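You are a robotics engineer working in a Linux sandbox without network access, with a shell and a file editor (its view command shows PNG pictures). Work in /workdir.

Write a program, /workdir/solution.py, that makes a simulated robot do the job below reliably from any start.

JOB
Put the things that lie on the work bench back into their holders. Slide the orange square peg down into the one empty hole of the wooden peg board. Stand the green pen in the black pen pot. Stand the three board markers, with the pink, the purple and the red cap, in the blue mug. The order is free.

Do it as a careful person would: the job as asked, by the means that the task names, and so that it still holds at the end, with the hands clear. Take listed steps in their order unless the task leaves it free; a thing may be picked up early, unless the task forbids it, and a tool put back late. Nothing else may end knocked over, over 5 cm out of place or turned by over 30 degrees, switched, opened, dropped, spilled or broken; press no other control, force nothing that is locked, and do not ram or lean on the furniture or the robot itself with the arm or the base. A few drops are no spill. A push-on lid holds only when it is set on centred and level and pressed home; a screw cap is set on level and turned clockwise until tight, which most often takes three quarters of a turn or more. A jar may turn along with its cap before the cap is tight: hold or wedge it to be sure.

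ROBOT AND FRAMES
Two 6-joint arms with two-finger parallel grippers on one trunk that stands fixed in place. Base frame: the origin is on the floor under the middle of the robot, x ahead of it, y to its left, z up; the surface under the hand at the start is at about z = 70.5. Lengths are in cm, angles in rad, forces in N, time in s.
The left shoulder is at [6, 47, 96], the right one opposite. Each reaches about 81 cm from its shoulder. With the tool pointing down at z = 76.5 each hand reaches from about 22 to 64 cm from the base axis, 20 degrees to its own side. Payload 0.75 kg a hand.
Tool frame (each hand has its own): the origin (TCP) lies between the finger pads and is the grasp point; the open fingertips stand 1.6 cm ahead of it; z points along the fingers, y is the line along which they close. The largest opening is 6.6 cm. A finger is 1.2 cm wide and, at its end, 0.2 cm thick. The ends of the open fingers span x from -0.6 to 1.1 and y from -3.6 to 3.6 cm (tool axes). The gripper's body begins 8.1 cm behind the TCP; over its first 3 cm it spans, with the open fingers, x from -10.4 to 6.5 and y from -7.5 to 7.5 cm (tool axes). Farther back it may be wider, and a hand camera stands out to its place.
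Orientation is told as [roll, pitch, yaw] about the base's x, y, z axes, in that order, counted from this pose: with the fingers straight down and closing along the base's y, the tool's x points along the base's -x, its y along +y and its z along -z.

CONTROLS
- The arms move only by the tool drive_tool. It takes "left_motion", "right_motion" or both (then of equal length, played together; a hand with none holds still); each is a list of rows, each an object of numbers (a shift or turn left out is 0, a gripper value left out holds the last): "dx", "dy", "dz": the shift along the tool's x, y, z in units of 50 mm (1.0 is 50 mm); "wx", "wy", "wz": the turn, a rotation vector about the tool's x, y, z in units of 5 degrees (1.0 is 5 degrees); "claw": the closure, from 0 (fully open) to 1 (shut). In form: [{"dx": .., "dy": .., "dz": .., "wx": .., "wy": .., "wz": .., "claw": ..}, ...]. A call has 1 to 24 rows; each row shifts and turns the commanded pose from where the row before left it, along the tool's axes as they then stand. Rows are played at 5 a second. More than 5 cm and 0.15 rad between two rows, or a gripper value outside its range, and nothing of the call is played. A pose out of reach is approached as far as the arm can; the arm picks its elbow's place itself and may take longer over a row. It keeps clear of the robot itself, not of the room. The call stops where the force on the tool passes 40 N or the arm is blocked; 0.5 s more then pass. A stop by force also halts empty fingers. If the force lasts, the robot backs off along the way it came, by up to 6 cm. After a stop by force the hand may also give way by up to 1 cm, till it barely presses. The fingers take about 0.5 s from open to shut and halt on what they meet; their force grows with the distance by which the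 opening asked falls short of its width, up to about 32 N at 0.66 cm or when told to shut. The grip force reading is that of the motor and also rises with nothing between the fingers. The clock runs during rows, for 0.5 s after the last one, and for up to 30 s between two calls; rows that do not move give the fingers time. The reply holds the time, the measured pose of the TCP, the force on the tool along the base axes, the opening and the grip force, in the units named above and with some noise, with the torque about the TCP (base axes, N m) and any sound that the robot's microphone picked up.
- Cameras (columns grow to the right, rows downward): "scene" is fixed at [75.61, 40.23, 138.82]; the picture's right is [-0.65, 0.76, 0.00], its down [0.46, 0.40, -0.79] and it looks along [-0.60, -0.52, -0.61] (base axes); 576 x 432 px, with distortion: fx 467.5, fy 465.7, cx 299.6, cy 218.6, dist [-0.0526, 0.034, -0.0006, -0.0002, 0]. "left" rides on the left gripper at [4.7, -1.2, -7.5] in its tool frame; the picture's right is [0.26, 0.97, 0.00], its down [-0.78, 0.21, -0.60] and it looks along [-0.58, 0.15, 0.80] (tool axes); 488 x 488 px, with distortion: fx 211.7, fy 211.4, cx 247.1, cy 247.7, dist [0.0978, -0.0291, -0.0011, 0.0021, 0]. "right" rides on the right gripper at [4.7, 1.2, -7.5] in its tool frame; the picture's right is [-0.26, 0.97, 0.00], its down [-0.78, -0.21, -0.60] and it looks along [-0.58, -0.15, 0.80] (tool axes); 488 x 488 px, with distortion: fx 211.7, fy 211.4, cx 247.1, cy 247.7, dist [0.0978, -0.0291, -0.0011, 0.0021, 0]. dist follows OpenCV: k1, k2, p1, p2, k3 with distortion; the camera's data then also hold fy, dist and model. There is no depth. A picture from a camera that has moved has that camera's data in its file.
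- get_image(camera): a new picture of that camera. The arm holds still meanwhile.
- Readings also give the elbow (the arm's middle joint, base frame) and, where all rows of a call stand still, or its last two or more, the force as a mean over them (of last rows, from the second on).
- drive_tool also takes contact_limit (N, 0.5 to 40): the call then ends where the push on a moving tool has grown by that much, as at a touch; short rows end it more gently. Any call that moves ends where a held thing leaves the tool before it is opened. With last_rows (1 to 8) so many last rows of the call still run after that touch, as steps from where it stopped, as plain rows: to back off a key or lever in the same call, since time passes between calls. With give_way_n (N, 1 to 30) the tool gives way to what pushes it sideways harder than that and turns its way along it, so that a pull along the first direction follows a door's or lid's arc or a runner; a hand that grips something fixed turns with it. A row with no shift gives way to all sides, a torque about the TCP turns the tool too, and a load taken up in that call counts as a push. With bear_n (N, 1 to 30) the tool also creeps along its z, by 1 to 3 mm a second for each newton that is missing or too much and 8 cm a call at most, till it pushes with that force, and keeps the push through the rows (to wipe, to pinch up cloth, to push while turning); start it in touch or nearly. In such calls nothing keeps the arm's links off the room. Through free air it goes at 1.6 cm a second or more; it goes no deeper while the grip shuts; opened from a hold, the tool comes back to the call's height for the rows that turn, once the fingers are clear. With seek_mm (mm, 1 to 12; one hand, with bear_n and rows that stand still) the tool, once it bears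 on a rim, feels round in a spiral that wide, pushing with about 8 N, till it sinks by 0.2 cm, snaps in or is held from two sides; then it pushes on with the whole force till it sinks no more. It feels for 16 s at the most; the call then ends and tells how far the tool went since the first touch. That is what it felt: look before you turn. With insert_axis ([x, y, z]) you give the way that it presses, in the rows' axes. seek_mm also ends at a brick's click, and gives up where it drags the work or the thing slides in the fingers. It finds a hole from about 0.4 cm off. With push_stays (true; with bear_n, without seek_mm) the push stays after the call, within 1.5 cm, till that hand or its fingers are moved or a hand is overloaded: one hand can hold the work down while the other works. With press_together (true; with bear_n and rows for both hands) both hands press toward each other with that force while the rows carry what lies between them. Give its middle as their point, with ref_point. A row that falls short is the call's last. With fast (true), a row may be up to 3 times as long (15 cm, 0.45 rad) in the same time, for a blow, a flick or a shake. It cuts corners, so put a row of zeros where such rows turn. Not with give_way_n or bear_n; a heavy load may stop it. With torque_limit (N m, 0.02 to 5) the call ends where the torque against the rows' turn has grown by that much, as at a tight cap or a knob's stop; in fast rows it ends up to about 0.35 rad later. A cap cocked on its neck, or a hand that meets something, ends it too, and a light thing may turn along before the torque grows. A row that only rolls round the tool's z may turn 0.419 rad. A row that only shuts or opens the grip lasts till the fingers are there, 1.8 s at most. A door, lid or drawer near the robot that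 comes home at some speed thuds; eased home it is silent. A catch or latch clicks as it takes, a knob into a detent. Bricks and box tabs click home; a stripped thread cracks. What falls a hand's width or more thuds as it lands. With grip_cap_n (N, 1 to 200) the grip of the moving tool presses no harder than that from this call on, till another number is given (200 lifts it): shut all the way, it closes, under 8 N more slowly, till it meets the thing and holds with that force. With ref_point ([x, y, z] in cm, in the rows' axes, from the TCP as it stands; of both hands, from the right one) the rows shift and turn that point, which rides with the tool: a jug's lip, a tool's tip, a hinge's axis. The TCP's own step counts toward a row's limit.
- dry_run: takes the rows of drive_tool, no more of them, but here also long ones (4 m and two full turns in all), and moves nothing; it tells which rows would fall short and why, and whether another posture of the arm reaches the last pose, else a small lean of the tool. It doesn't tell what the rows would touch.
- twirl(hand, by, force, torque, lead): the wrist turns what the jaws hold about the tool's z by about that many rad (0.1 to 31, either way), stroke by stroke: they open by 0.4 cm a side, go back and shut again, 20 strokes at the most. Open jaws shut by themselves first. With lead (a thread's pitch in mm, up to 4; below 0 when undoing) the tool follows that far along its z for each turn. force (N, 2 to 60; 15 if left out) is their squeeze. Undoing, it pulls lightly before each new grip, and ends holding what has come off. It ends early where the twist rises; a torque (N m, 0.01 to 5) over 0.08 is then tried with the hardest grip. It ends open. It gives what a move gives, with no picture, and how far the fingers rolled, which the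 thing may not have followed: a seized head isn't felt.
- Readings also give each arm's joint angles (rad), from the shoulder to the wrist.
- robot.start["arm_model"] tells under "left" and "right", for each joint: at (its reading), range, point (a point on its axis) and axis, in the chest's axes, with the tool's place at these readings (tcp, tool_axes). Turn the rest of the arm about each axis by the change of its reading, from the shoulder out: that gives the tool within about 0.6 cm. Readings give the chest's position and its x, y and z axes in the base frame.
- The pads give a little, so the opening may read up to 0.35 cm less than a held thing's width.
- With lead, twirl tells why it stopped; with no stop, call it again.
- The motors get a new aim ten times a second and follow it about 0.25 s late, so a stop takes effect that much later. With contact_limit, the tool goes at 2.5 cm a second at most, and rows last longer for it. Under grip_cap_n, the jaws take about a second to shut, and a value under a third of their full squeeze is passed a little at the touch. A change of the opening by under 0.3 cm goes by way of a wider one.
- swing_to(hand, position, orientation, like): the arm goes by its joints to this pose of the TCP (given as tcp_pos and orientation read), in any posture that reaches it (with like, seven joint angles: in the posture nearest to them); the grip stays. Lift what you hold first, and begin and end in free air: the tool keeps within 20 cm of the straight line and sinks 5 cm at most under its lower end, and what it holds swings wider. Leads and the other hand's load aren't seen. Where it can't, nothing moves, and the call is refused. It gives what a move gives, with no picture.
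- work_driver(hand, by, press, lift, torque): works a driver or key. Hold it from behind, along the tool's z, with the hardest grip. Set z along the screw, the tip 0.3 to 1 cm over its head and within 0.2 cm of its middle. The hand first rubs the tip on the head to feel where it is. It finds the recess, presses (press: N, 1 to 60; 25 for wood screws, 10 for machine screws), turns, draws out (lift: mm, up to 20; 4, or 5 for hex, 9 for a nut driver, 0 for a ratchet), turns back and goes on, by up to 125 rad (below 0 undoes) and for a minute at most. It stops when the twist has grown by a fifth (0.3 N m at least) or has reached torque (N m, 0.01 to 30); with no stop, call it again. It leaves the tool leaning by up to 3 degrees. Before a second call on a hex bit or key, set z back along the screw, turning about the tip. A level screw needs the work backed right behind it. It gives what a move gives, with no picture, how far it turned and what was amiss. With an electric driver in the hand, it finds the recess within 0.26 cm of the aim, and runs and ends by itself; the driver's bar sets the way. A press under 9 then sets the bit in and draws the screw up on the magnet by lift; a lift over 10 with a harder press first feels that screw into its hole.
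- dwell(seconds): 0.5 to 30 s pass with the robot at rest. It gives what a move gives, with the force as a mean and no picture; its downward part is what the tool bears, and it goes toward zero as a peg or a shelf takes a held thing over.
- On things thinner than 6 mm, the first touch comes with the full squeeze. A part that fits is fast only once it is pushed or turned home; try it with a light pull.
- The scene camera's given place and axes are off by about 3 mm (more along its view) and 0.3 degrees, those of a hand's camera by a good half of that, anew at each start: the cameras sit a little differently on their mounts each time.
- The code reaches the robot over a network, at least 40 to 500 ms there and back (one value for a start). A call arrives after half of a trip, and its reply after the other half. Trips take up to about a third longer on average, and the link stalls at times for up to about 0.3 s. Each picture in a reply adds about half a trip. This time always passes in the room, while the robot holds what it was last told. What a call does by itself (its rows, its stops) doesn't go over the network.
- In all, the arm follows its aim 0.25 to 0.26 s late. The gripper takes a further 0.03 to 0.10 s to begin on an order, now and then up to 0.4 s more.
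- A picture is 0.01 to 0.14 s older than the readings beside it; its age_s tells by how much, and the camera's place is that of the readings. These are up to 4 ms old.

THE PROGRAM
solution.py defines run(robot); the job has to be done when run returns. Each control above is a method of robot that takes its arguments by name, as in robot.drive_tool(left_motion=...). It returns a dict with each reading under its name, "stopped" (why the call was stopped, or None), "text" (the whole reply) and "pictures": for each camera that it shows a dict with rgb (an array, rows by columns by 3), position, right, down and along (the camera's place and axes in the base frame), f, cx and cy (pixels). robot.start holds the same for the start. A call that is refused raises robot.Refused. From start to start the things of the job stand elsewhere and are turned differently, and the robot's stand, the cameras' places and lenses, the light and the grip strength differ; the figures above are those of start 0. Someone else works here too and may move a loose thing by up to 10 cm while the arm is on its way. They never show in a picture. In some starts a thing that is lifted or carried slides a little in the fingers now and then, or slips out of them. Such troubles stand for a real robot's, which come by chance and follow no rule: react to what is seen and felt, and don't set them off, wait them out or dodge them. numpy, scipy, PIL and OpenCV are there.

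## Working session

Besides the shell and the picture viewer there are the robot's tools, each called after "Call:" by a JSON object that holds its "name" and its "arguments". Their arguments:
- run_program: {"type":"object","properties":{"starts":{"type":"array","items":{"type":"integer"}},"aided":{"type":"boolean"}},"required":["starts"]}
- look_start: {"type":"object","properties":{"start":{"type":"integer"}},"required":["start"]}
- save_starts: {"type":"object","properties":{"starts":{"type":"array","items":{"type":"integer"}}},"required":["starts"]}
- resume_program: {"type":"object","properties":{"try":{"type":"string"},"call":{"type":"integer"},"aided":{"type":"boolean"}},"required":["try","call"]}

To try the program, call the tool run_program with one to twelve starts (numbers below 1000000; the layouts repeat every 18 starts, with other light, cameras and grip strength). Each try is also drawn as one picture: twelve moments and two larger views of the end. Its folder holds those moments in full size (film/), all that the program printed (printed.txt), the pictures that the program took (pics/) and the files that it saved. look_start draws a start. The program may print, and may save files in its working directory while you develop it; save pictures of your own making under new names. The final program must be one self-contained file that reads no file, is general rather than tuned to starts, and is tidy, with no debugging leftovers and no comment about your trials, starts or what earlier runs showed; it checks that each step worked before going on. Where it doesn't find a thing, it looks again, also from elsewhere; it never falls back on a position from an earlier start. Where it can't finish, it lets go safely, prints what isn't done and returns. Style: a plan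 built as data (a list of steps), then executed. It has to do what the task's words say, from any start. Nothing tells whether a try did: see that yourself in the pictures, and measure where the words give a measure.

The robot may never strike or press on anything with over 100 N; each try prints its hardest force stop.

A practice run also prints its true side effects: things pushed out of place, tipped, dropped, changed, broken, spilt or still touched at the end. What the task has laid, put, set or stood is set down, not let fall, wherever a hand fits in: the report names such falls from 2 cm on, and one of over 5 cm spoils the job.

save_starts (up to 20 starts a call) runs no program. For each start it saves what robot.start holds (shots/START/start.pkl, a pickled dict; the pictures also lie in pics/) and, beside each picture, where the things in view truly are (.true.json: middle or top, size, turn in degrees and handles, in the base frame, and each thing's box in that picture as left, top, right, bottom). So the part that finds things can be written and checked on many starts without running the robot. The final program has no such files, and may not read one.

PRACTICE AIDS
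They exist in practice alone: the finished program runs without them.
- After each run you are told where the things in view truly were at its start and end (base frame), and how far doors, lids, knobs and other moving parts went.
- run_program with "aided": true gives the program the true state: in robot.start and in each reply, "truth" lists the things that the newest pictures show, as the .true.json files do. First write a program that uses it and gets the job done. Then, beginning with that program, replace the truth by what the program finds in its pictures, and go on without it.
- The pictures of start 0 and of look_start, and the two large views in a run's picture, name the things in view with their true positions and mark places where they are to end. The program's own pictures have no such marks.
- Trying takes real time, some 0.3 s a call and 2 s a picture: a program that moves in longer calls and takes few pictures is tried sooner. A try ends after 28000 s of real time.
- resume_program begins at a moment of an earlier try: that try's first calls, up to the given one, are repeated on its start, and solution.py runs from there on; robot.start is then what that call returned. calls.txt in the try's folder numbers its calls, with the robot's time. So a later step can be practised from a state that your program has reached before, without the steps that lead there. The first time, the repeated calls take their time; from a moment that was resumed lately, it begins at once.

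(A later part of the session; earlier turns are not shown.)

View /workdir/runs/021_start199/film.png

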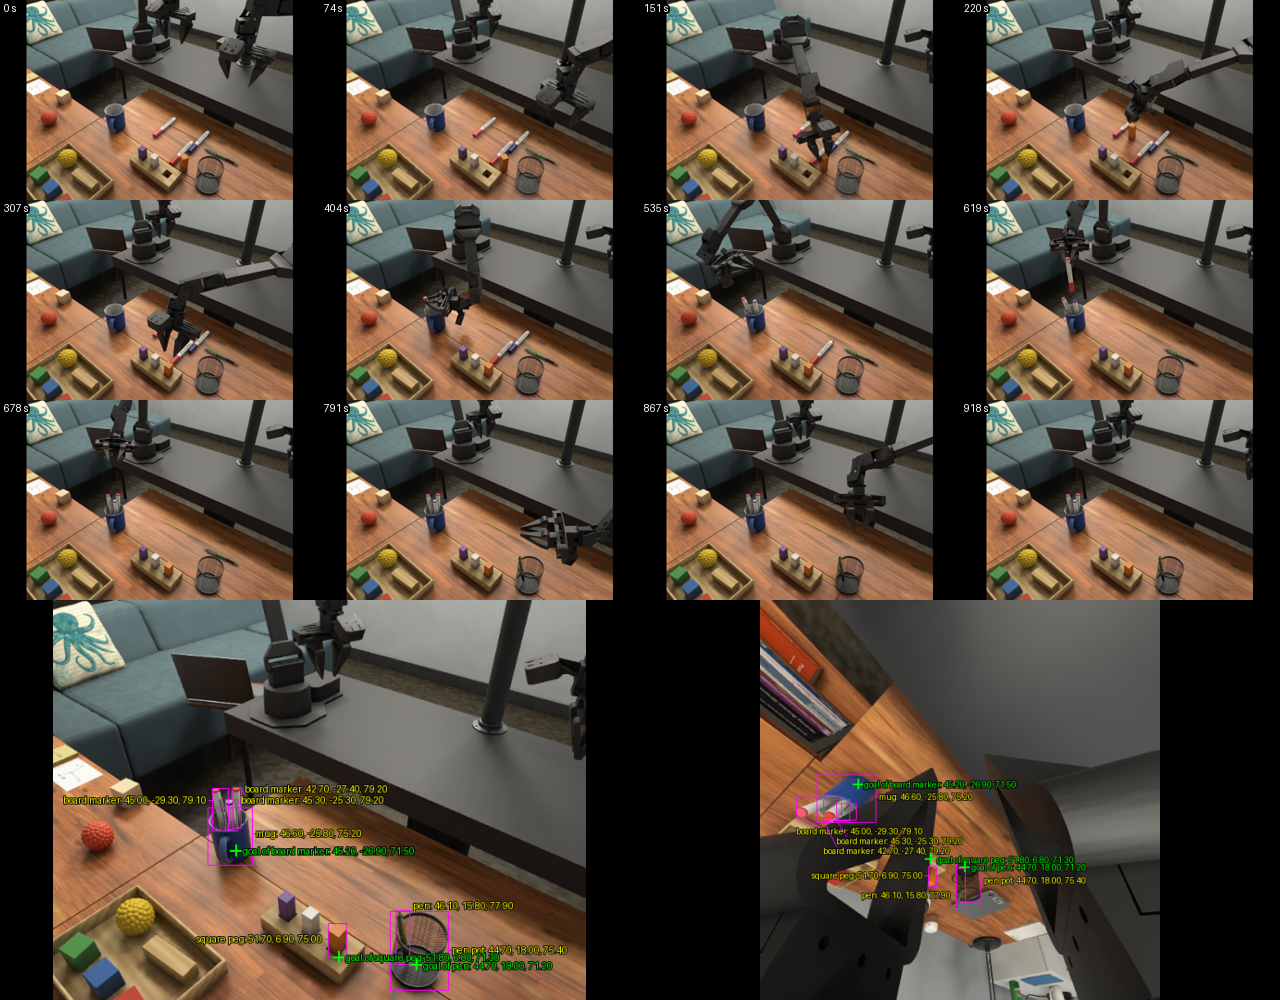

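```bash
cd /workdir && cat dev/build.sh && wc -l src/*.py && cat src/a_geometry.py src/b_pictures.py
```

```text
#!/bin/bash
cd /workdir; cat src/[a-y]_*.py > dev/sol.py; cp dev/sol.py solution.py
if [ "$1" = debug ]; then cat src/z_debug.py >> solution.py; fi
   171 src/a_geometry.py
   246 src/b_pictures.py
   522 src/c_models.py
   262 src/d_arms.py
   227 src/e_sight.py
   272 src/f_planner.py
   364 src/g_job.py
    68 src/z_debug.py
  2132 total
"""Put a peg, a pen and three markers that lie on a work bench back into their holders.

All poses are 4 x 4 matrices, in cm, in the frame in which the scene camera sees the bench.
The hands are tied to that frame by matching the bench's grain between their cameras and the
scene camera. Things are found by fitting models of them to the pictures.
"""
from contextlib import suppress
from dataclasses import dataclass
from functools import cached_property
from itertools import product

import cv2
import numpy as np
from scipy.ndimage import maximum_filter1d, median_filter, minimum_filter1d
from scipy.optimize import least_squares
from scipy.spatial import ConvexHull
from scipy.spatial.transform import Rotation

BENCH = 70.5
EX, EY, EZ = np.eye(3)


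class Trouble(Exception):
    """A step did not work out; the text tells how."""


class NoWay(Trouble):
    """An arm cannot get somewhere without touching something."""


# ---------------------------------------------------------------- geometry

def norm(vectors):
    return np.linalg.norm(vectors, axis=-1)


def unit(vectors):
    return vectors / np.maximum(norm(vectors), 1e-9)[..., None]


def ramp(value, low, high):
    return np.clip((value - low) / (high - low), 0, 1)


def frame(rotation=None, origin=(0, 0, 0)):
    """A pose, or a stack of them."""
    rotation, origin = np.eye(3) if rotation is None else rotation, np.asarray(origin)
    pose = np.zeros(np.broadcast_shapes(rotation.shape[:-2], origin.shape[:-1]) + (4, 4))
    pose[..., :3, :3], pose[..., :3, 3], pose[..., 3, 3] = rotation, origin, 1
    return pose


def inverse(pose):
    return np.linalg.inv(pose)


def carry(pose, points):
    """Points given in a pose's own axes, in the outer ones."""
    points = np.asarray(points, float)
    origin = pose[..., :3, 3] if points.ndim == 1 else pose[..., None, :3, 3]
    return points @ np.swapaxes(pose[..., :3, :3], -1, -2) + origin


def shifted(pose, by):
    return frame(pose[..., :3, :3], pose[..., :3, 3] + by)


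def spin(vectors):
    turns = Rotation.from_rotvec(np.reshape(vectors, (-1, 3))).as_matrix()
    return turns.reshape(np.shape(vectors) + (3,))


def spin_of(rotations):
    return Rotation.from_matrix(rotations).as_rotvec()


def about(axis, angles):
    return spin(np.multiply.outer(angles, axis))


def twist(six):
    return frame(spin(six[3:]), six[:3])


def difference(pose, other):
    """The shift and the turn that lead from the other pose to this one."""
    turn = spin_of(pose[..., :3, :3] @ np.swapaxes(other[..., :3, :3], -1, -2))
    return np.concatenate([pose[..., :3, 3] - other[..., :3, 3], turn], -1)


def apart(pose, other):
    """How far two poses differ at points a hand's width from their origins."""
    change = difference(pose, other)
    return norm(change[..., :3]) + 8 * norm(change[..., 3:])


def circle(count):
    angles = np.arange(count) * 2 * np.pi / count
    return np.stack([np.cos(angles), np.sin(angles), np.zeros(count)], -1)


def corners(xs, ys, zs):
    return np.array(list(product(xs, ys, zs)), float)


def drum(radius, heights, sides=12):
    return np.vstack([circle(sides) * radius + height * EZ for height in heights])


def balls(centres, radius):
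    return np.c_[centres, np.full(len(centres), radius)]


def segment_gap(spheres, starts, ends):
    """For each segment, its distance from the nearest of the spheres."""
    along, offsets = (ends - starts)[:, None], spheres[:, :3] - starts[:, None]
    share = np.clip((offsets * along).sum(-1) / (along * along).sum(-1), 0, 1)
    return (norm(offsets - share[..., None] * along) - spheres[:, 3]).min(-1, initial=np.inf)


@dataclass
class Solid:
    """A convex body: its corners and the planes of its faces."""
    points: np.ndarray
    planes: np.ndarray

    @classmethod
    def around(cls, points):
        return cls(points, np.unique(ConvexHull(points).equations.round(4), axis=0))

    def at(self, pose):
        return type(self)(carry(pose, self.points), self.planes @ inverse(pose))

    def gap(self, points):
        return (points @ self.planes[:, :3].T + self.planes[:, 3]).max(-1)

    @cached_property
    def ball(self):
        middle = self.points.mean(0)
        return middle, norm(self.points - middle).max() + 1

    def is_within(self, eye, direction, angle):
        """Whether the body may reach into this cone of sight."""
        offset, radius = self.ball[0] - eye, self.ball[1]
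        distance = np.sqrt(offset @ offset)
        return distance < radius or (np.arccos(0.9999 * offset @ direction / distance)
                                     < angle + np.arcsin(radius / distance))

    def hides(self, eye, points, grow):
        """Which of the points lie behind the body or in it, with the body grown a little."""
        start = self.planes[:, :3] @ eye + self.planes[:, 3] - grow
        rate = (points - eye) @ self.planes[:, :3].T
        meet = -start / np.where(np.abs(rate) < 1e-9, 1e-9, rate)
        enter = np.where(rate <= -1e-9, meet, 0).max(-1)
        leave = np.where(rate > -1e-9, meet, 1).min(-1)
        return np.maximum(enter, 0) < np.minimum(leave, 1)


class Beaker(Solid):
    """An upright drum that is open at the top, so that what stands in it shows through there."""

    def hides(self, eye, points, grow):
        rim = self.points[len(self.points) // 2:]
        mouth = rim.mean(0)
        radius = norm(rim[0] - mouth) - 0.4
        share = (eye[2] - mouth[2]) / np.maximum(eye[2] - points[:, 2:], 1e-3)
        through = (norm(eye + share * (points - eye) - mouth) < radius - grow) & (eye[2] > mouth[2])
        inside = norm((points - mouth)[:, :2]) < radius + 0.3
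        return super().hides(eye, points, grow) & ~(through & inside)


# ---------------------------------------------------------------- pictures

# Hues as (log red/green, log green/blue), counted from the hue of the bench's wood.
HUES = {"pink": (0.36, -0.55), "red": (0.55, -0.3), "purple": (-0.36, -0.9),
        "green": (-0.75, 0.0), "orange": (0.17, 0.45), "beige": (-0.26, -0.07),
        "grey": (-0.41, -0.41)}
LAYERS = list(HUES) + ["reddish", "blue", "white", "dark", "shade", "crease"]
# Edges of these kinds may well have the same colour on both sides.
FAINT = [LAYERS.index(name) for name in ("white", "dark", "crease")]


def blur(image, sigma):
    return cv2.GaussianBlur(image, (0, 0), sigma)


class View:
    """A picture, its camera's pose and the parts of the robot that block the sight."""

    def __init__(self, picture, screens=(), slack=0.0, good_up_to=np.inf):
        self.rgb = picture["rgb"].astype(np.float32)
        u, _, v = np.linalg.svd(np.array([picture[k] for k in ("right", "down", "along")]).T)
        self.pose = frame(u @ v, picture["position"])
        self.focal = np.array([picture["f"], picture.get("fy", picture["f"])])
        self.centre = np.array([picture["cx"], picture["cy"]])
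        self.dist = np.array(picture.get("dist", np.zeros(5)), float)
        self.size = np.array(self.rgb.shape[1::-1])
        self.screens = list(screens)
        self.slack, self.range = slack, good_up_to
        self.wood_hue = None

    @property
    def eye(self):
        return self.pose[:3, 3]

    def slack_at(self, point):
        """How far beside its true place the picture may show this point."""
        return self.slack * max(norm(point - self.eye) / self.range, 1) ** 2

    def project(self, points):
        local = (points - self.eye) @ self.pose[:3, :3]
        depth = np.maximum(local[..., 2], 1e-3)
        x, y = np.clip(local[..., 0] / depth, -2, 2), np.clip(local[..., 1] / depth, -2, 2)
        k1, k2, p1, p2, k3 = self.dist
        r2 = x * x + y * y
        bounded = np.minimum(r2, 2.6)
        gain = 1 + bounded * (k1 + bounded * (k2 + bounded * k3))
        return np.stack([x * gain + 2 * p1 * x * y + p2 * (r2 + 2 * x * x),
                         y * gain + 2 * p2 * x * y + p1 * (r2 + 2 * y * y)],
                        -1) * self.focal + self.centre

    def rays(self, pixels):
        matrix = np.array([[self.focal[0], 0, self.centre[0]],
                           [0, self.focal[1], self.centre[1]], [0, 0, 1]])
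        flat = cv2.undistortPoints(pixels.reshape(-1, 1, 2).astype(float), matrix, self.dist)[:, 0]
        return unit(np.c_[flat, np.ones(len(flat))]) @ self.pose[:3, :3].T

    def on_level(self, pixels, height):
        rays = self.rays(pixels)
        return self.eye + rays * ((height - self.eye[2]) / np.minimum(rays[:, 2:], -0.05))

    def within(self, pixels, border=2):
        return ((pixels > border) & (pixels < self.size - 1 - border)).all(-1)

    def sees(self, points, others=(), margin=0.0):
        seen = self.within(self.project(points)) & ((points - self.eye) @ self.pose[:3, 2] > 1)
        if seen.any():
            sights = unit(points[seen] - self.eye)
            middle = unit(sights.mean(0))
            spread = np.arccos(np.clip(sights @ middle, -1, 1)).max()
            for solid, grow in (*product(self.screens, [2 * self.slack]), *product(others, [0.1])):
                if solid.is_within(self.eye, middle, spread):
                    seen &= ~solid.hides(self.eye, points, grow + margin)
        return seen

    def tones(self, sigma):
        logs = np.log(blur(self.rgb, sigma) + 6)
        return (logs[..., 0] - logs[..., 1], logs[..., 1] - logs[..., 2],
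                (logs[..., 0] + logs[..., 1]) / 2)

    @cached_property
    def open_area(self):
        grid = np.stack(np.meshgrid(*(np.arange(3, n - 3, 6) for n in self.size)), -1)
        seen = self.sees(self.on_level(grid, BENCH), margin=0.3).reshape(grid.shape[:2])
        return cv2.resize(seen.astype(np.float32), tuple(self.size)) > 0.99

    @cached_property
    def wood(self):
        """Where the picture shows the bench's wood."""
        a, b, light = self.tones(1.0)
        brown = (a > 0.2) & (b > 0.15) & (a < 0.9) & (b < 0.9) & (light > 3.5) & self.open_area
        if brown.sum() < 500:
            return np.zeros(a.shape, bool)
        a, b = a / np.median(a[brown]), b / np.median(b[brown])
        mask = (a > 0.5) & (a < 1.6) & (b > 0.35) & (b < 1.65) & self.open_area
        mask = cv2.morphologyEx(mask.astype(np.uint8), cv2.MORPH_CLOSE, np.ones((3, 3)))
        return cv2.erode(mask, np.ones((5, 5)), borderValue=0) > 0

    def hue_of_wood(self):
        a, b, _ = self.tones(1.0)
        return np.array([np.median(a[self.wood]), np.median(b[self.wood])])

    def of_wood_nearby(self, image):
        """The value that the image has on the wood around each pixel."""
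        weight = self.wood.astype(np.float32)
        usual = np.median(image[self.wood] if self.wood.any() else image)
        total, weight = (cv2.resize(v, None, fx=1 / 8, fy=1 / 8, interpolation=cv2.INTER_AREA)
                         for v in (image * weight, weight))
        wide = (blur(total, 4) + 0.02 * usual) / (blur(weight, 4) + 0.02)
        filled = (total + 0.1 * wide) / (weight + 0.1)
        return cv2.resize(blur(median_filter(filled, 11), 1), tuple(self.size))

    @cached_property
    def layers(self):
        """For each name in LAYERS, how much each pixel looks like it."""
        a, b, light = self.tones(0.6)
        hue = self.hue_of_wood() if self.wood_hue is None else self.wood_hue
        a, b = a - np.float32(hue[0]), b - np.float32(hue[1])
        glare_a, glare_b = (np.clip(self.of_wood_nearby(v), -0.2, 0.2) for v in (a, b))
        light = light - self.of_wood_nearby(light)
        x, y = a - glare_a, b - glare_b
        found = {}
        for name, (p, q) in HUES.items():
            if name not in ("orange", "beige"):
                p, q = p - glare_a, q - glare_b
            size = np.hypot(p, q)
            along, across = (x * p + y * q) / size ** 2, (x * q - y * p) / size
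            width = 0.08 + 0.15 * size * np.clip(along, 0, 2)
            found[name] = ramp(along, 0.15, 0.85) * np.exp(-(across / width) ** 4)
            if name in ("grey", "beige"):
                found[name] *= ramp(along, 1.8, 1.4)
        found["purple"] *= ramp(b, -0.45, -0.7)
        found["blue"] = ramp(b, -0.42, -0.65) * ramp(a, 0.1, -0.1)
        found["reddish"] = ramp(x - y, 0.2, 0.6) * ramp(a, -0.2, 0.0)
        found["beige"] *= ramp(light, -0.9, -0.4)
        found["crease"] = found["beige"]
        found["white"] = found["grey"] * ramp(light, -0.7, -0.1)
        found["dark"] = (ramp(light, -0.05, -0.65) * ramp(x + y, 0.05, -0.25)
                         * ramp(np.maximum(-a - b, 2.5 * np.abs(a - b)), 1.3, 1.0))
        found["shade"] = ramp(light, 0.3, -0.5)
        return np.stack([found[name] for name in LAYERS]).astype(np.float32)

    def read(self, pixels, layer=None):
        """The values of layers, or else the colours, at a table of pixels."""
        pixels = np.clip(pixels, 0, self.size - 1).astype(np.float32)
        if layer is None:
            return cv2.remap(self.rgb, pixels, None, cv2.INTER_LINEAR)
        pixels[..., 1] += layer * self.size[1]
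        return cv2.remap(self.layers.reshape(-1, self.size[0]), pixels, None, cv2.INTER_LINEAR)


class GrainMap:
    """The bench's grain seen from above; tells where a hand's camera truly is."""

    CELL, CORNER, SHAPE, SCALES = 0.15, np.array([12.0, -57.0]), (440, 760), (0.45, 0.18)

    def __init__(self, view):
        cells = np.stack(np.indices(self.SHAPE), -1) * self.CELL + self.CORNER
        self.grid = np.dstack([cells, np.full(self.SHAPE, BENCH)]).astype(np.float32)
        light, valid = self.flatten(view)
        self.bare = valid
        self.levels = []
        for scale in self.SCALES:
            grain, weight = self.band(light, valid, scale)
            self.levels.append(np.dstack([grain, *np.gradient(grain, self.CELL),
                                          cv2.erode(weight, np.ones((3, 3)))]))

    def flatten(self, view):
        offset = self.grid - view.eye
        distance = norm(offset)
        u, v = np.moveaxis(view.project(self.grid).astype(np.float32), -1, 0)
        light = np.where(self.CELL * view.focal[0] / distance > 1.8,
                         cv2.remap(view.tones(1.2)[2], u, v, cv2.INTER_LINEAR),
                         cv2.remap(view.tones(0.3)[2], u, v, cv2.INTER_LINEAR))
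        valid = cv2.remap(view.wood.astype(np.uint8), u, v, cv2.INTER_NEAREST) > 0
        valid &= offset @ view.pose[:3, 2] > 0.4 * distance
        valid &= distance ** 2 < 0.55 * (view.eye[2] - BENCH) * view.focal[0]
        return light, valid

    def band(self, light, valid, scale):
        weight, sigma = valid.astype(np.float32), scale / self.CELL

        def mean(image, width):
            return blur(image * weight, width) / (blur(weight, width) + 1e-4)

        grain = mean(light, sigma) - mean(light, 3 * sigma)
        weight = weight * (blur(weight, sigma) > 0.85)
        return grain * weight / (np.sqrt(mean(grain ** 2, 8 * sigma)) + 0.008), weight

    def look_up(self, level, x, y):
        u, v = ((np.atleast_2d(c) - o) / self.CELL for c, o in zip((y, x), self.CORNER[::-1]))
        return cv2.remap(self.levels[level], u.astype(np.float32), v.astype(np.float32),
                         cv2.INTER_LINEAR).reshape(x.shape + (4,))

    def samples(self, view, flat, level, count):
        grain, weight = self.band(*flat, self.SCALES[level])
        chosen = np.random.default_rng(0).permutation(np.flatnonzero(weight))[:count]
        return carry(inverse(view.pose), self.grid.reshape(-1, 3)[chosen]), grain.ravel()[chosen]

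    def align(self, level, rays, grain, pose, guess, rounds):
        """Gives the pose, how well the grain matches, on how many samples, and the pose's weight."""
        prior = np.diag([10.0] * 3 + [1000.0] * 3)
        for _ in range(rounds):
            reach = rays @ pose[:3, :3].T
            reach *= (BENCH - pose[2, 3]) / np.minimum(reach[:, 2:], -1e-3)
            known = self.look_up(level, *(reach + pose[:3, 3]).T[:2])
            used, miss = known[:, 3] > 0.99, grain - known[:, 0]
            slope = np.c_[known[:, 1:3], -(known[:, 1:3] * reach[:, :2]).sum(1) / reach[:, 2]]
            jacobian = np.c_[slope, np.cross(reach, slope)]
            weighted = jacobian.T * (used / (1 + miss ** 2))
            weight = weighted @ jacobian
            pull = weighted @ miss + prior @ difference(guess, pose)
            step = 1.5 * np.linalg.solve(weight + prior, pull)
            pose = frame(spin(step[3:]) @ pose[:3, :3], pose[:3, 3] + step[:3])
        a, b = grain[used], known[used, 0]
        return pose, a @ b / np.sqrt((a @ a) * (b @ b) + 1e-9), used.sum(), weight

    def locate(self, view, span):
        """The camera's pose and its weight, sought within span degrees of the view's; or None."""
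        guess = view.pose
        flat = self.flatten(view)
        rays, grain = self.samples(view, flat, 0, 3000)
        if len(grain) < 1500:
            return None
        tilts = np.radians(np.arange(-span, span + 1))
        turns = spin(corners(tilts, tilts, tilts[::2]))
        reach = np.einsum("kij,nj->ikn", turns, rays[:700] @ guess[:3, :3].T, optimize=True)
        reach *= (BENCH - guess[2, 3]) / np.minimum(reach[2], -1e-3)
        known = self.look_up(0, reach[0] + guess[0, 3], reach[1] + guess[1, 3])[..., 0]
        scores = known @ grain[:700] / np.sqrt((known ** 2).sum(1) + 30)
        tries = [self.align(0, rays, grain, frame(turns[i] @ guess[:3, :3], guess[:3, 3]), guess, 12)
                 for i in np.argsort(-scores)[:span]]
        view.pose = max(tries, key=lambda found: found[1] * np.sqrt(found[2]))[0]
        rays, grain = self.samples(view, self.flatten(view), 1, 20000)
        pose, match, count, weight = view.pose, 0, 0, None
        if len(grain) > 1500:
            pose, match, count, weight = self.align(1, rays, grain, view.pose, guess, 15)
        view.pose = guess
        return (pose, weight) if match > 0.6 and count > 2500 else None

    def is_bare(self, points):
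        """The share of these points that lie over plain bench."""
        cells = ((points[:, :2] - self.CORNER) / self.CELL).astype(int)
        cells = np.clip(cells, 0, np.array(self.SHAPE) - 1)
        return self.bare[cells[:, 0], cells[:, 1]].mean()
```

```bash
cd /workdir && cat src/c_models.py
```

```text
# ---------------------------------------------------------------- models of the things

OUTLINE, CREASE, MARK, WIRE = range(4)
LYING = about(EY, np.pi / 2)


class Model:
    """Edges and coloured spots by which a thing is known, and the room it takes."""

    glossy = 0.0    # an end face that is seen more flatly than this does not show its colour

    def __init__(self, anchor, stances, symmetry=1):
        self.anchor = anchor        # a colour and the place on the thing where it shows
        self.stances = stances      # the ways it can rest on the bench
        self.symmetry = symmetry    # how often it repeats in a full turn; 0 if round
        self.edges = np.zeros((0, 15))
        self.spots = np.zeros((0, 5))
        self.solids = []            # what it hides from sight
        self.inserts = []           # those of the solids that also hide its own edges
        self.spheres = None         # what the hands must keep clear of

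    def edge(self, kind, colour, points, tangent, normal=EZ, other=EZ, radius=0.0):
        columns = [np.broadcast_to(v, points.shape) for v in (points, tangent, normal, other)]
        tail = np.tile([radius, kind, LAYERS.index(colour)], (len(points), 1))
        self.edges = np.vstack([self.edges, np.hstack(columns + [tail])])

    def wire(self, colour, points, tangent, radius):
        for sign in (1, -1):
            self.edge(WIRE, colour, points, sign * tangent, radius=radius)

    def tube(self, colour, radius, low, high, step=0.4):
        self.wire(colour, np.arange(low + step / 2, high, step)[:, None] * EZ, EZ, radius)

    def end(self, colour, radius, height, facing, kind=OUTLINE, count=20):
        ring = circle(count)
        self.edge(kind, colour, ring * radius + height * EZ, np.cross(EZ, ring), ring, facing * EZ)

    def box(self, colour, half, rounding, step):
        for axis, a, b in product(range(3), (1, -1), (1, -1)):
            along, first, second = np.roll(np.eye(3), -axis, 0)
            length = half[axis] - 0.15
            places = np.linspace(-length, length, int(2 * length / step) + 2)[:, None] * along
            self.edge(OUTLINE, colour, places + (a * first + b * second) * (half - rounding), along,
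                      a * first, b * second, rounding)

    def panel(self, kind, colour, centre, half, step):
        for out in circle(4):
            along = np.cross(EZ, out)
            length = np.abs(along) @ half - 0.2
            places = np.linspace(-length, length, int(2 * length / step) + 2)[:, None] * along
            self.edge(kind, colour, places + out * half + centre, along, EZ, out)

    def spot(self, colour, weight, points):
        points = np.atleast_2d(points)
        tail = np.tile([LAYERS.index(colour), weight / len(points)], (len(points), 1))
        self.spots = np.vstack([self.spots, np.hstack([points, tail])])

    def is_on_bench(self, pose):
        return any(np.allclose(pose[2], stance[2], atol=0.02) for stance in self.stances)

    def is_toppled(self, pose):
        return abs(pose[2, 2] - self.stances[0][2, 2]) > 0.5

    def spots_for(self, poses, view):
        return carry(poses, self.spots[:, :3])

    def looks_right(self, pose, views, others):
        return True

    def seen_edges(self, pose, view, others):
        """Points on the edges in sight, their outward directions and their colours."""
        points, tangent, normal, other = np.split(self.edges[:, :12], 4, 1)
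        radius, kind, layer = self.edges[:, 12:].T
        offset = points - carry(inverse(pose), view.eye)
        sight = unit(offset)
        side = np.cross(tangent, sight)
        nearness = np.minimum(radius / (norm(np.cross(tangent, offset)) + 1e-6), 1)[:, None]
        first, second = ((face * sight).sum(1) < -0.02 - self.glossy * np.abs(face[:, 2])
                         for face in (normal, other))
        shown = np.select([kind == OUTLINE, kind == CREASE, kind == MARK],
                          [first != second, first & second, (normal * sight).sum(1) < -0.25], True)
        shown &= (norm(side) > 0.12) & (nearness[:, 0] < 0.8)
        hint = np.where(np.isin(kind, (CREASE, MARK))[:, None], other, normal + other)
        side = unit(side) * np.where(kind == WIRE, 1, np.sign((side * hint).sum(1)))[:, None]
        side = side * np.sqrt(1 - nearness ** 2) + nearness * np.cross(tangent, side)
        points = carry(pose, points + side * radius[:, None])[shown]
        seen = view.sees(points, [*others, *(solid.at(pose) for solid in self.inserts)])
        return (points[seen], (side[shown] @ pose[:3, :3].T)[seen], layer[shown][seen].astype(int),
                seen.mean() if len(seen) else 0.0)


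class Rod(Model):
    """A long thing along its z. grips: (end that goes down, distance from the other end, cost)."""

    square = False

    def __init__(self, anchor, length, radius, grips):
        super().__init__(anchor, [frame(LYING, (0, 0, BENCH + radius))])
        self.length, self.radius, self.grips = length, radius, grips
        self.solids = [Solid.around(drum(radius * 1.05, [-length / 2, length / 2], 8))]
        self.spheres = balls(np.linspace(-EZ, EZ, 18) * (length - radius) / 2, radius)

    def spots_for(self, poses, view):
        """On a round rod the spots beside the axis are laid across the line of sight."""
        if self.square:
            return super().spots_for(poses, view)
        across = unit(np.cross(poses[..., :3, 2], poses[..., :3, 3] - view.eye))
        return carry(poses, self.spots[:, :3] * EZ) + self.spots[:, 1:2] * across[..., None, :]

    def ends(self, pose):
        return carry(pose, [-self.length / 2 * EZ, self.length / 2 * EZ])

    def at_rest(self, pose):
        """How it comes to rest when it is let go in this pose just above the bench."""
        stance = min(self.stances, key=lambda stance: abs(abs(pose[2, 2]) - stance[2, 2]))
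        x, y, _ = pose[:3, 0 if stance[2, 2] > 0.5 else 2]
        return frame(about(EZ, np.arctan2(y, x)), pose[:3, 3] * (1, 1, 0)) @ stance


class Marker(Rod):
    """Its cap lies toward its z. Light can make pink look red, so the tint counts for little."""

    def __init__(self, colour, tint):
        super().__init__((colour, 5 * EZ), 14.25, 0.87,
                         [(1, 2.0, 0.0), (1, 2.8, 0.3), (-1, 2.2, 1.2)])
        self.tube("white", 0.85, -6.5, 2.8)
        self.tube(colour, 0.9, 3.0, 7.0, 0.3)
        self.end(colour, 0.85, 7.1, 1)
        self.end(colour, 0.88, 2.9, -1, MARK)
        self.end(colour, 0.8, -6.65, 1, MARK)
        self.end(colour, 0.75, -7.1, -1)
        self.spot("white", 0.4, corners([0], [-0.4, 0.4], np.linspace(-5, 2, 6)))
        self.spot(colour, 0.32, corners([0], [0], [3.8, 5, 6.4]))
        self.spot(tint, 0.08, corners([0], [0], [4.4, 5.7]))
        self.spot(colour, 0.25, corners([0], [-0.4, 0, 0.4], [-7.05]))
        self.spot(colour, -0.15, corners([0], [-1.4, 1.4], [-7.05]))
        self.spot(colour, -0.3, corners([0], [0], [0.5, 1.8, 8.2]))
        self.spot(colour, -0.3, corners([0], [-1.7, 1.7], [4, 6]))


class Pen(Rod):
    def __init__(self):
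        super().__init__(("green", 2 * EZ), 14.2, 0.5, [(-1, 2.2, 0.0), (-1, 2.9, 0.3), (1, 3.0, 1.5)])
        self.tube("green", 0.5, -1.9, 5.9, 0.3)
        self.tube("dark", 0.45, -5.0, -2.1)
        self.end("green", 0.48, -2.0, -1, MARK)
        self.end("green", 0.45, 6.0, 1, MARK)
        self.spot("green", 0.75, corners([0], [0], np.linspace(-1.5, 5.5, 8)))
        self.spot("dark", 0.25, corners([0], [0], [-4.6, -3.7, -2.8]))
        self.spot("green", -0.3, corners([0], [0], [-4, -3, 7]))
        self.spot("green", -0.7, corners([0], [-1.4, 1.4], [-1, 2, 5]))


def post(centre, heights):
    return balls(corners([-0.8, 0.8], [-0.8, 0.8], heights) + centre, 0.45)


class Peg(Rod):
    square, glossy = True, 0.55

    def __init__(self):
        super().__init__(("orange", 0 * EZ), 7.5, 1.1, [(1, 2.0, 0.0), (-1, 2.0, 0.0)])
        self.stances.insert(0, frame(None, (0, 0, BENCH + 3.75)))
        self.symmetry = 2
        self.box("orange", np.array([1.1, 1.1, 3.75]), 0.15, 0.3)
        self.spot("orange", 1.0, corners([-0.6, 0.6], [-0.6, 0.6], [-3.2, -1, 1, 2.6]))
        self.spot("orange", -0.6, corners([0], [0], [-6, 6]))
        self.solids = [Solid.around(corners([-1.1, 1.1], [-1.1, 1.1], [-3.75, 3.75]))]
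        self.spheres = post(0, np.linspace(-3.4, 3.4, 7))


class Cup(Model):
    def __init__(self, anchor, radius, height, floor, inner):
        super().__init__(anchor, [frame(None, (0, 0, BENCH))], 0)
        self.height, self.floor, self.inner = height, floor, inner
        self.solids = [Beaker.around(drum(radius, [0, height], 16))]
        self.spheres = balls(drum(radius - 0.2, np.arange(height - 0.2, 0, -1.5), 22), 0.3)


class Mug(Cup):
    """Its handle points along its x."""

    HANDLE = circle(14)[np.r_[-4:5]][:, [0, 2, 1]] * 2.5 + (4.6, 0, 5.4)

    def __init__(self):
        super().__init__(("grey", 9.5 * EZ), 3.9, 9.5, 1.0, 3.45)
        ring = circle(48)
        self.tube("blue", 3.88, 0.8, 8.5)
        self.end("blue", 3.8, 0.2, -1, count=40)
        self.edge(MARK, "grey", ring * 3.8 + 9.5 * EZ, np.cross(EZ, ring), EZ, ring)
        self.spot("grey", 0.7, circle(12) * 3.3 + 9.5 * EZ)
        self.spot("grey", -0.5, circle(12) * 4.5 + 9.5 * EZ)
        self.spot("blue", 0.7, circle(8) * 2.6 + 1.0 * EZ)
        self.spheres = np.vstack([self.spheres, balls(self.HANDLE, 1.0)])

    def oriented(self, pose, views, others):
        """The pose turned so that the handle lies where the pictures show blue."""
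        turned = pose @ frame(about(EZ, np.arange(36) * np.pi / 18))
        points = carry(turned, self.HANDLE[2:-2]).reshape(-1, 3)
        votes = np.zeros(len(points))
        for view in views:
            behind = view.eye + 2 * (points - view.eye)
            clear = view.sees(points, others) & ~self.solids[0].at(pose).hides(view.eye, behind, 0.2)
            votes += clear * (view.read(view.project(points)[None], LAYERS.index("blue"))[0] - 0.4)
        votes = votes.reshape(36, -1).sum(1)
        return turned[np.argmax(votes + 0.3 * (np.arange(36) == 0))]


class Pot(Cup):
    def __init__(self):
        super().__init__(("grey", 0.7 * EZ), 4.0, 9.8, 0.7, 3.6)
        ring = circle(48)
        self.wire("dark", ring * 3.82 + 9.6 * EZ, np.cross(EZ, ring), 0.2)
        self.end("grey", 3.95, 0.1, -1, count=48)
        self.end("grey", 3.95, 0.7, 1, count=48)
        self.spot("grey", 0.8, circle(12) * 3.2 + 0.6 * EZ)
        self.spot("dark", 0.4, circle(24) * 3.82 + 9.6 * EZ)
        self.spot("grey", -0.8, circle(12) * 4.9 + 0.4 * EZ)


class Board(Model):
    """The peg board; empty is the place of the empty hole along its y, once that is known."""

    height, floor, HOLES = 3.4, 0.8, (-5.5, 0.0, 5.5)

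    def __init__(self, empty=None):
        top = self.height
        super().__init__(("beige", top * EZ + 2.5 * EX), [frame(None, (0, 0, BENCH))], 2)
        self.empty = empty
        self.panel(OUTLINE, "beige", top * EZ, np.array([3.45, 8.95, 0]), 0.6)
        self.panel(CREASE, "crease", top * EZ, np.array([3.45, 8.95, 0]), 0.6)
        self.spot("beige", 1.0, corners([-2.6, 2.6], np.linspace(-8, 8, 7), [top]))
        self.spot("beige", -0.6, corners([-4.5, 4.5], [-7, 0, 7], [top]))
        self.spot("beige", -0.4, corners([-2, 2], [-10, 10], [top]))
        self.solids = [Solid.around(corners([-3.5, 3.5], [-9, 9], [0, top]))]
        self.spheres = balls(corners(np.linspace(-3, 3, 5), np.linspace(-8.5, 8.5, 13), [top - 0.6]), 0.7)
        for place in self.HOLES:
            if place == empty:
                self.panel(MARK, "shade", (0, place, top), 1.25 * (EX + EY), 0.15)
                continue
            self.spheres = np.vstack([self.spheres, post(place * EY, np.linspace(top, 8, 5))])
            if empty is not None:
                self.inserts.append(Solid.around(
                    corners([-1.1, 1.1], [place - 1.1, place + 1.1], [top, 8.3])))
        self.solids += self.inserts

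    def spots_for(self, poses, view):
        """The spots beside the board lie down on the bench on those sides that face the camera."""
        spots = self.spots[:, :3]
        outward = np.sign(spots) * (np.abs(spots) > (3.5, 9, np.inf))
        eyes = carry(inverse(poses), view.eye)[..., None, :]
        facing = (outward * (eyes - spots)).sum(-1, keepdims=True) > 0
        return carry(poses, spots) - facing * self.height * EZ

    def emptiness(self, pose, views, others):
        """For each hole: a dark opening speaks for it, the colour of a peg above it against."""
        votes = np.zeros(len(self.HOLES))
        for view, (index, place) in product(views, enumerate(self.HOLES)):
            points = carry(pose, corners([-0.6, 0.6], [place - 0.6, place + 0.6], [self.height, 5.5, 7.5]))
            pixels = view.project(points)[None]
            blue, white, shade = (view.read(pixels, LAYERS.index(name))[0]
                                  for name in ("blue", "white", "shade"))
            opening = shade * (1 - blue) * (points[:, 2] < BENCH + 4)
            votes[index] += (view.sees(points, others) * (opening - blue - white)).mean()
        return votes

    def looks_right(self, pose, views, others):
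        """Pegs in two of its holes tell it from other things of the same wood."""
        return np.median(self.emptiness(pose, views, others)) < -0.05


# ---------------------------------------------------------------- fitting models to pictures

SURE, LIKELY = 0.82, 0.66     # scores of a fit


@dataclass
class Fit:
    pose: np.ndarray
    support: float      # how well the edges in sight agree with the pictures, 0 to 1
    fill: float         # how well the colours in sight agree
    seen: float         # the largest share of the edges that one picture has in sight
    shifts: list = ()   # for each picture, by how many pixels it shows the thing out of place

    @property
    def score(self):
        return (2 * self.support + min(self.fill + 0.2, 1.1)) / 3 * (self.seen > 0.25)


def freedom(shifts, turns):
    """Rows of (shift, turn) in which a pose may change; their lengths are the expected sizes."""
    return np.array([np.r_[s, 0, 0, 0] for s in shifts] + [np.r_[0, 0, 0, t] for t in turns])


def on_bench(model, size):
    return freedom([size * EX, size * EY], [size * 0.3 * EZ] if model.symmetry else [])


def edge_profiles(view, pixels, normals, layer, window):
    """Places along each edge point's normal; how sharply the picture changes there, and how
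    well the change fits the edge's colour."""
    step = max(0.5, window / 12)
    half, wide = int(np.ceil(window / step)), 5
    places = np.arange(-half - wide, half + wide + 1) * step
    line = pixels[:, None] + places[:, None] * normals[:, None]
    colours, values = view.read(line), view.read(line, layer[:, None])
    inner, outer = colours[:, wide - 2:-wide - 2], colours[:, wide + 2:2 - wide]
    change = norm(inner - outer) / ((inner + outer).mean(-1) / 2 + 60)
    inside = maximum_filter1d(values, wide, 1)[:, 2:2 * half + 3]
    outside = minimum_filter1d(values, wide, 1)[:, -2 * half - 3:-2]
    return places[wide:-wide], change, ramp(inside - outside, 0.05, 0.5)


def edge_offsets(view, pixels, normals, layer, window):
    """For each edge point: how far along its normal the picture's edge lies, and how sure."""
    places, change, fitting = edge_profiles(view, pixels, normals, layer, window)
    response = change * (0.08 + fitting)
    peak = np.argmax(response * np.exp(-(places / window) ** 2), 1)
    rows = np.arange(len(peak))
    near = np.abs(np.arange(len(places)) - peak[:, None]) <= 3
    near = near * np.maximum(response - 0.6 * response[rows, peak][:, None], 0)
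    trust = ramp(change[rows, peak], 0.04, 0.2) * (0.2 + 0.8 * fitting[rows, peak])
    return near @ places / (near.sum(1) + 1e-9), trust


def edge_pixels(view, points, outward):
    pixels = view.project(points)
    across = (view.project(points + 0.01 * outward) - pixels) / 0.01
    return pixels, unit(across), norm(across)


def judge(model, pose, views, others):
    support, fill, seen = np.array([0.0, 1.0]), np.array([0.0, 0.05]), 0.0
    colours, weights = model.spots[:, 3:].T
    for view in views:
        points, outward, layer, share = model.seen_edges(pose, view, others)
        if len(points) < 6:
            continue
        pixels, normals, scale = edge_pixels(view, points, outward)
        _, change, fitting = edge_profiles(view, pixels, normals, layer,
                                           np.clip(0.08 * np.median(scale), 0.5, 2))
        agreement = (ramp(change, 0.04, 0.16) * (0.25 + 0.75 * fitting)).max(1)
        # A faint edge with its colour on both sides tells nothing either way.
        sides = view.read(pixels[:, None] + normals[:, None] * [[-2.5], [2.5]], layer[:, None])
        telling = 1 - 0.85 * np.isin(layer, FAINT) * ramp(sides.min(1), 0.1, 0.5)
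        support += agreement @ telling, telling.sum()
        spots = model.spots_for(pose, view)
        counted = weights * view.sees(spots, others)
        fill += view.read(view.project(spots)[None], colours)[0] @ counted, counted[counted > 0].sum()
        seen = max(seen, share)
    return Fit(pose, support[0] / support[1], fill[0] / fill[1], seen)


def refine(model, guess, views, moves, reach, others=(), pivot=None):
    """Fits the model's edges to the views, changing the guess only by the given moves."""
    free = len(moves)
    pivot = guess[:3, 3] if pivot is None else pivot
    state, pose = np.zeros(free + 3 * len(views)), guess
    for span in np.r_[np.geomspace(reach, 0.15, 7), 0.15, 0.15]:
        weight, pull = np.eye(len(state)), -state
        for index, view in enumerate(views):
            points, outward, layer, _ = model.seen_edges(pose, view, others)
            if len(points) < 6:
                continue
            pixels, normals, scale = edge_pixels(view, points, outward)
            own = slice(free + 3 * index, free + 3 * index + 3)
            jacobian = np.zeros((len(points), len(state)))
            lever = points - pivot - state[:free] @ moves[:, :3]
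            jacobian[:, :free] = scale[:, None] * np.c_[outward, np.cross(lever, outward)] @ moves.T
            # Each picture may show the thing a little too fat and a little shifted.
            jacobian[:, own] = np.c_[np.full(len(points), 0.4),
                                     view.slack_at(pivot) * scale[:, None] * normals]
            pixels = pixels + normals * (jacobian[:, own] @ state[own])[:, None]
            window = np.clip(span * np.median(scale), 2.5, 40)
            offset, trust = edge_offsets(view, pixels, normals, layer, window)
            trust = trust / (1 + (offset / (0.4 * window)) ** 2)
            weighted = jacobian.T * trust * 60 / max(len(points), 40)
            weight += weighted @ jacobian
            pull = pull + weighted @ offset
        state = state + np.linalg.solve(weight, pull)
        change = state[:free] @ moves
        pose = frame(None, pivot) @ twist(change) @ frame(None, -pivot) @ guess
    fit = judge(model, pose, views, others)
    fit.shifts = [own[1:] * view.slack_at(pivot) * view.focal / norm(pivot - view.eye)
                  for view, own in zip(views, state[free:].reshape(-1, 3))]
    return fit


def best_guesses(model, poses, view, count):
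    """The poses, well apart from each other, at which the model's spots match the view best."""
    pixels = view.project(model.spots_for(poses, view))
    scores = (view.read(pixels, model.spots[:, 3]) * view.within(pixels)) @ model.spots[:, 4]
    for _ in range(count):
        best = np.argmax(scores)
        if scores[best] < 0.3:
            return
        yield poses[best]
        scores[norm(poses[:, :3, 3] - poses[best, :3, 3]) < 1.5] = 0


def in_work_area(points):
    return (points[..., 0] > 16) & (points[..., 0] < 70) & (np.abs(points[..., 1]) < 70)


def wood_around(model, pose, view, others):
    """The share of wood in what the view shows of the bench's level close around a thing."""
    outline = carry(pose, model.spheres[:, :3]) * (1, 1, 0) + BENCH * EZ
    points = (outline[::3, None] + 2.2 * circle(8)).reshape(-1, 3)
    points = points[view.sees(points, [*others, *(solid.at(pose) for solid in model.solids)], 0.4)]
    columns, rows = view.project(points).astype(int).T
    return (view.wood[rows, columns].sum() + 1) / (len(points) + 2)


def search(model, view, views, others):
    """Fits to all views of the model resting on the bench where one view shows its colour."""
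    colour, spot = model.anchor
    pixels = np.argwhere(view.layers[LAYERS.index(colour)] * view.open_area > 0.35)[:, ::-1]
    yaws = np.arange(0, 2 * np.pi / model.symmetry, np.pi / 24) if model.symmetry else [0.0]
    for stance in model.stances if len(pixels) else ():
        height = carry(stance, spot)[2]
        anchors = view.on_level(pixels, height)
        anchors = np.unique(np.round(2 * anchors[in_work_area(anchors), :2]), axis=0) / 2
        anchors = np.random.default_rng(0).permutation(anchors)[:30000 // len(yaws)]
        if not len(anchors):
            continue
        rotations = (about(EZ, yaws) @ stance[:3, :3])[:, None]
        poses = frame(rotations, np.c_[anchors, np.full(len(anchors), height)] - rotations @ spot)
        standing = len(model.stances) > 1 and stance[2, 2] > 0.5
        for guess in best_guesses(model, poses.reshape(-1, 4, 4), view, 5):
            for turn in (0, 0.5, -0.5) if standing else (0,):
                turned = frame(about(EZ, turn) @ guess[:3, :3], guess[:3, 3])
                fit = refine(model, turned, [view], on_bench(model, 2.0), 1.0, others)
                if fit.score > 0.5 and len(views) > 1:
                    fit = refine(model, fit.pose, views, on_bench(model, 1.0), 0.7, others)
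                if (fit.score > 0.5 and wood_around(model, fit.pose, view, others) > 0.25
                        and model.looks_right(fit.pose, views, others)):
                    yield fit


def candidates(model, poses, views, others, count):
    """Those of a rod's poses, well apart from each other, that suit the colours in all views."""
    colours, weights = model.spots[:, 3:].T
    weights = weights * np.where(np.isin(colours, FAINT), 0.35, 1)
    scores, ends = np.zeros(len(poses)), model.ends(poses)
    for view in views:
        spots = model.spots_for(poses, view)
        seen = view.sees(spots.reshape(-1, 3), others).reshape(len(poses), -1)
        scores += (seen * (view.read(view.project(spots), colours) - 0.3 * (weights > 0))) @ weights
    for _ in range(count):
        best = np.argmax(scores)
        yield poses[best]
        scores[norm(ends - ends[best]).max(-1) < 1.3] = -np.inf


def pointing(axes, middles):
    """Poses whose z lies along these axes and whose x points as far down as it can."""
    across = unit(np.cross(axes, 1e-3 * EX - EZ))
    return frame(np.stack([np.cross(across, axes), across, axes], -1), middles)


def refine_standing(model, guess, views, others):
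    ends = model.ends(guess)
    moves = freedom([0.5 * EX, 0.5 * EY, 0.15 * EZ], [0.06 * EX, 0.06 * EY])
    return refine(model, guess, views, moves, 0.6, others, ends[np.argmin(ends[:, 2])])


def search_cup(model, upward, cup, place, views, others):
    """Fits of a rod that stands anyhow in the cup at this place; upward is 1 or -1 for its z."""
    disc = np.vstack([0 * EZ, circle(7) / 3, circle(14) / 1.5, circle(28)])
    disc = disc * (cup.inner - model.radius)
    feet = np.repeat(disc, len(disc), 0) + cup.floor * EZ
    axes = unit(np.tile(disc, (len(disc), 1)) + cup.height * EZ - feet)
    feet = feet + place + model.radius * norm(axes[:, :2])[:, None] * EZ
    poses = pointing(upward * axes, feet + axes * model.length / 2)
    return [refine_standing(model, guess, views, others)
            for guess in candidates(model, poses, views, others, 6)]


def search_aslant(model, views, others):
    """Fits of a rod that lies on or leans against something, from where two views show its colour."""
    colour, spot = model.anchor
    layer, (first, second) = LAYERS.index(colour), views
    pixels = np.argwhere(first.layers[layer] * first.open_area > 0.5)[:, ::-1]
    pixels = np.random.default_rng(0).permutation(pixels)[:400]
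    if not len(pixels):
        return []
    anchors = np.vstack([first.on_level(pixels, BENCH + up) for up in np.arange(0.5, 12, 0.5)])
    shown = (second.read(second.project(anchors)[None], layer)[0] > 0.4) & in_work_area(anchors)
    anchors = np.random.default_rng(0).permutation(np.unique(anchors[shown].round(), axis=0))[:40]
    axes = np.vstack([np.cos(slope) * circle(48) + np.sin(slope) * EZ
                      for slope in np.arange(-7, 8) * 0.14])
    poses = pointing(axes, anchors[:, None] - spot[2] * axes).reshape(-1, 4, 4)
    poses = poses[model.ends(poses)[..., 2].min(-1) > BENCH - 0.3]
    if not len(poses):
        return []
    fits = [refine_aslant(model, guess, views, others, 1.2)
            for guess in candidates(model, poses, views, others, 4)]
    return [fit for fit in fits if model.ends(fit.pose)[:, 2].max() > BENCH + model.radius + 1.2]


def refine_aslant(model, guess, views, others, size):
    turns = guess[:3, :2 + model.square].T
    return refine(model, guess, views, freedom(size * np.eye(3), 0.2 * size * turns), size, others)


def fit_held(model, pose, tool, views, others):
    """The fit of a rod between the tool's fingers, where it may have slid and turned."""
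    x, y, z = tool[:3, :3].T
    moves = freedom([0.4 * x, 0.1 * y, 0.25 * z], [0.02 * x, 0.12 * y, 0.02 * z])
    pivot = carry(tool, 0.8 * EZ)
    best = refine(model, pose, views, moves, 0.7, others, pivot)
    if best.score < SURE:
        slip, turn, depth = corners(np.arange(-3, 3.1, 0.5), np.arange(-22, 23) * 0.07, [-0.6, 0, 0.6]).T
        poses = (frame(about(y, turn), pivot + depth[:, None] * z)
                 @ shifted(pose, slip[:, None] * pose[:3, 2] - pivot))
        fit = max((refine(model, guess, views, moves, 0.7, others, pivot)
                   for guess in candidates(model, poses, views, others, 5)), key=lambda f: f.score)
        if fit.score > best.score + 0.1:
            return fit
    return best
```

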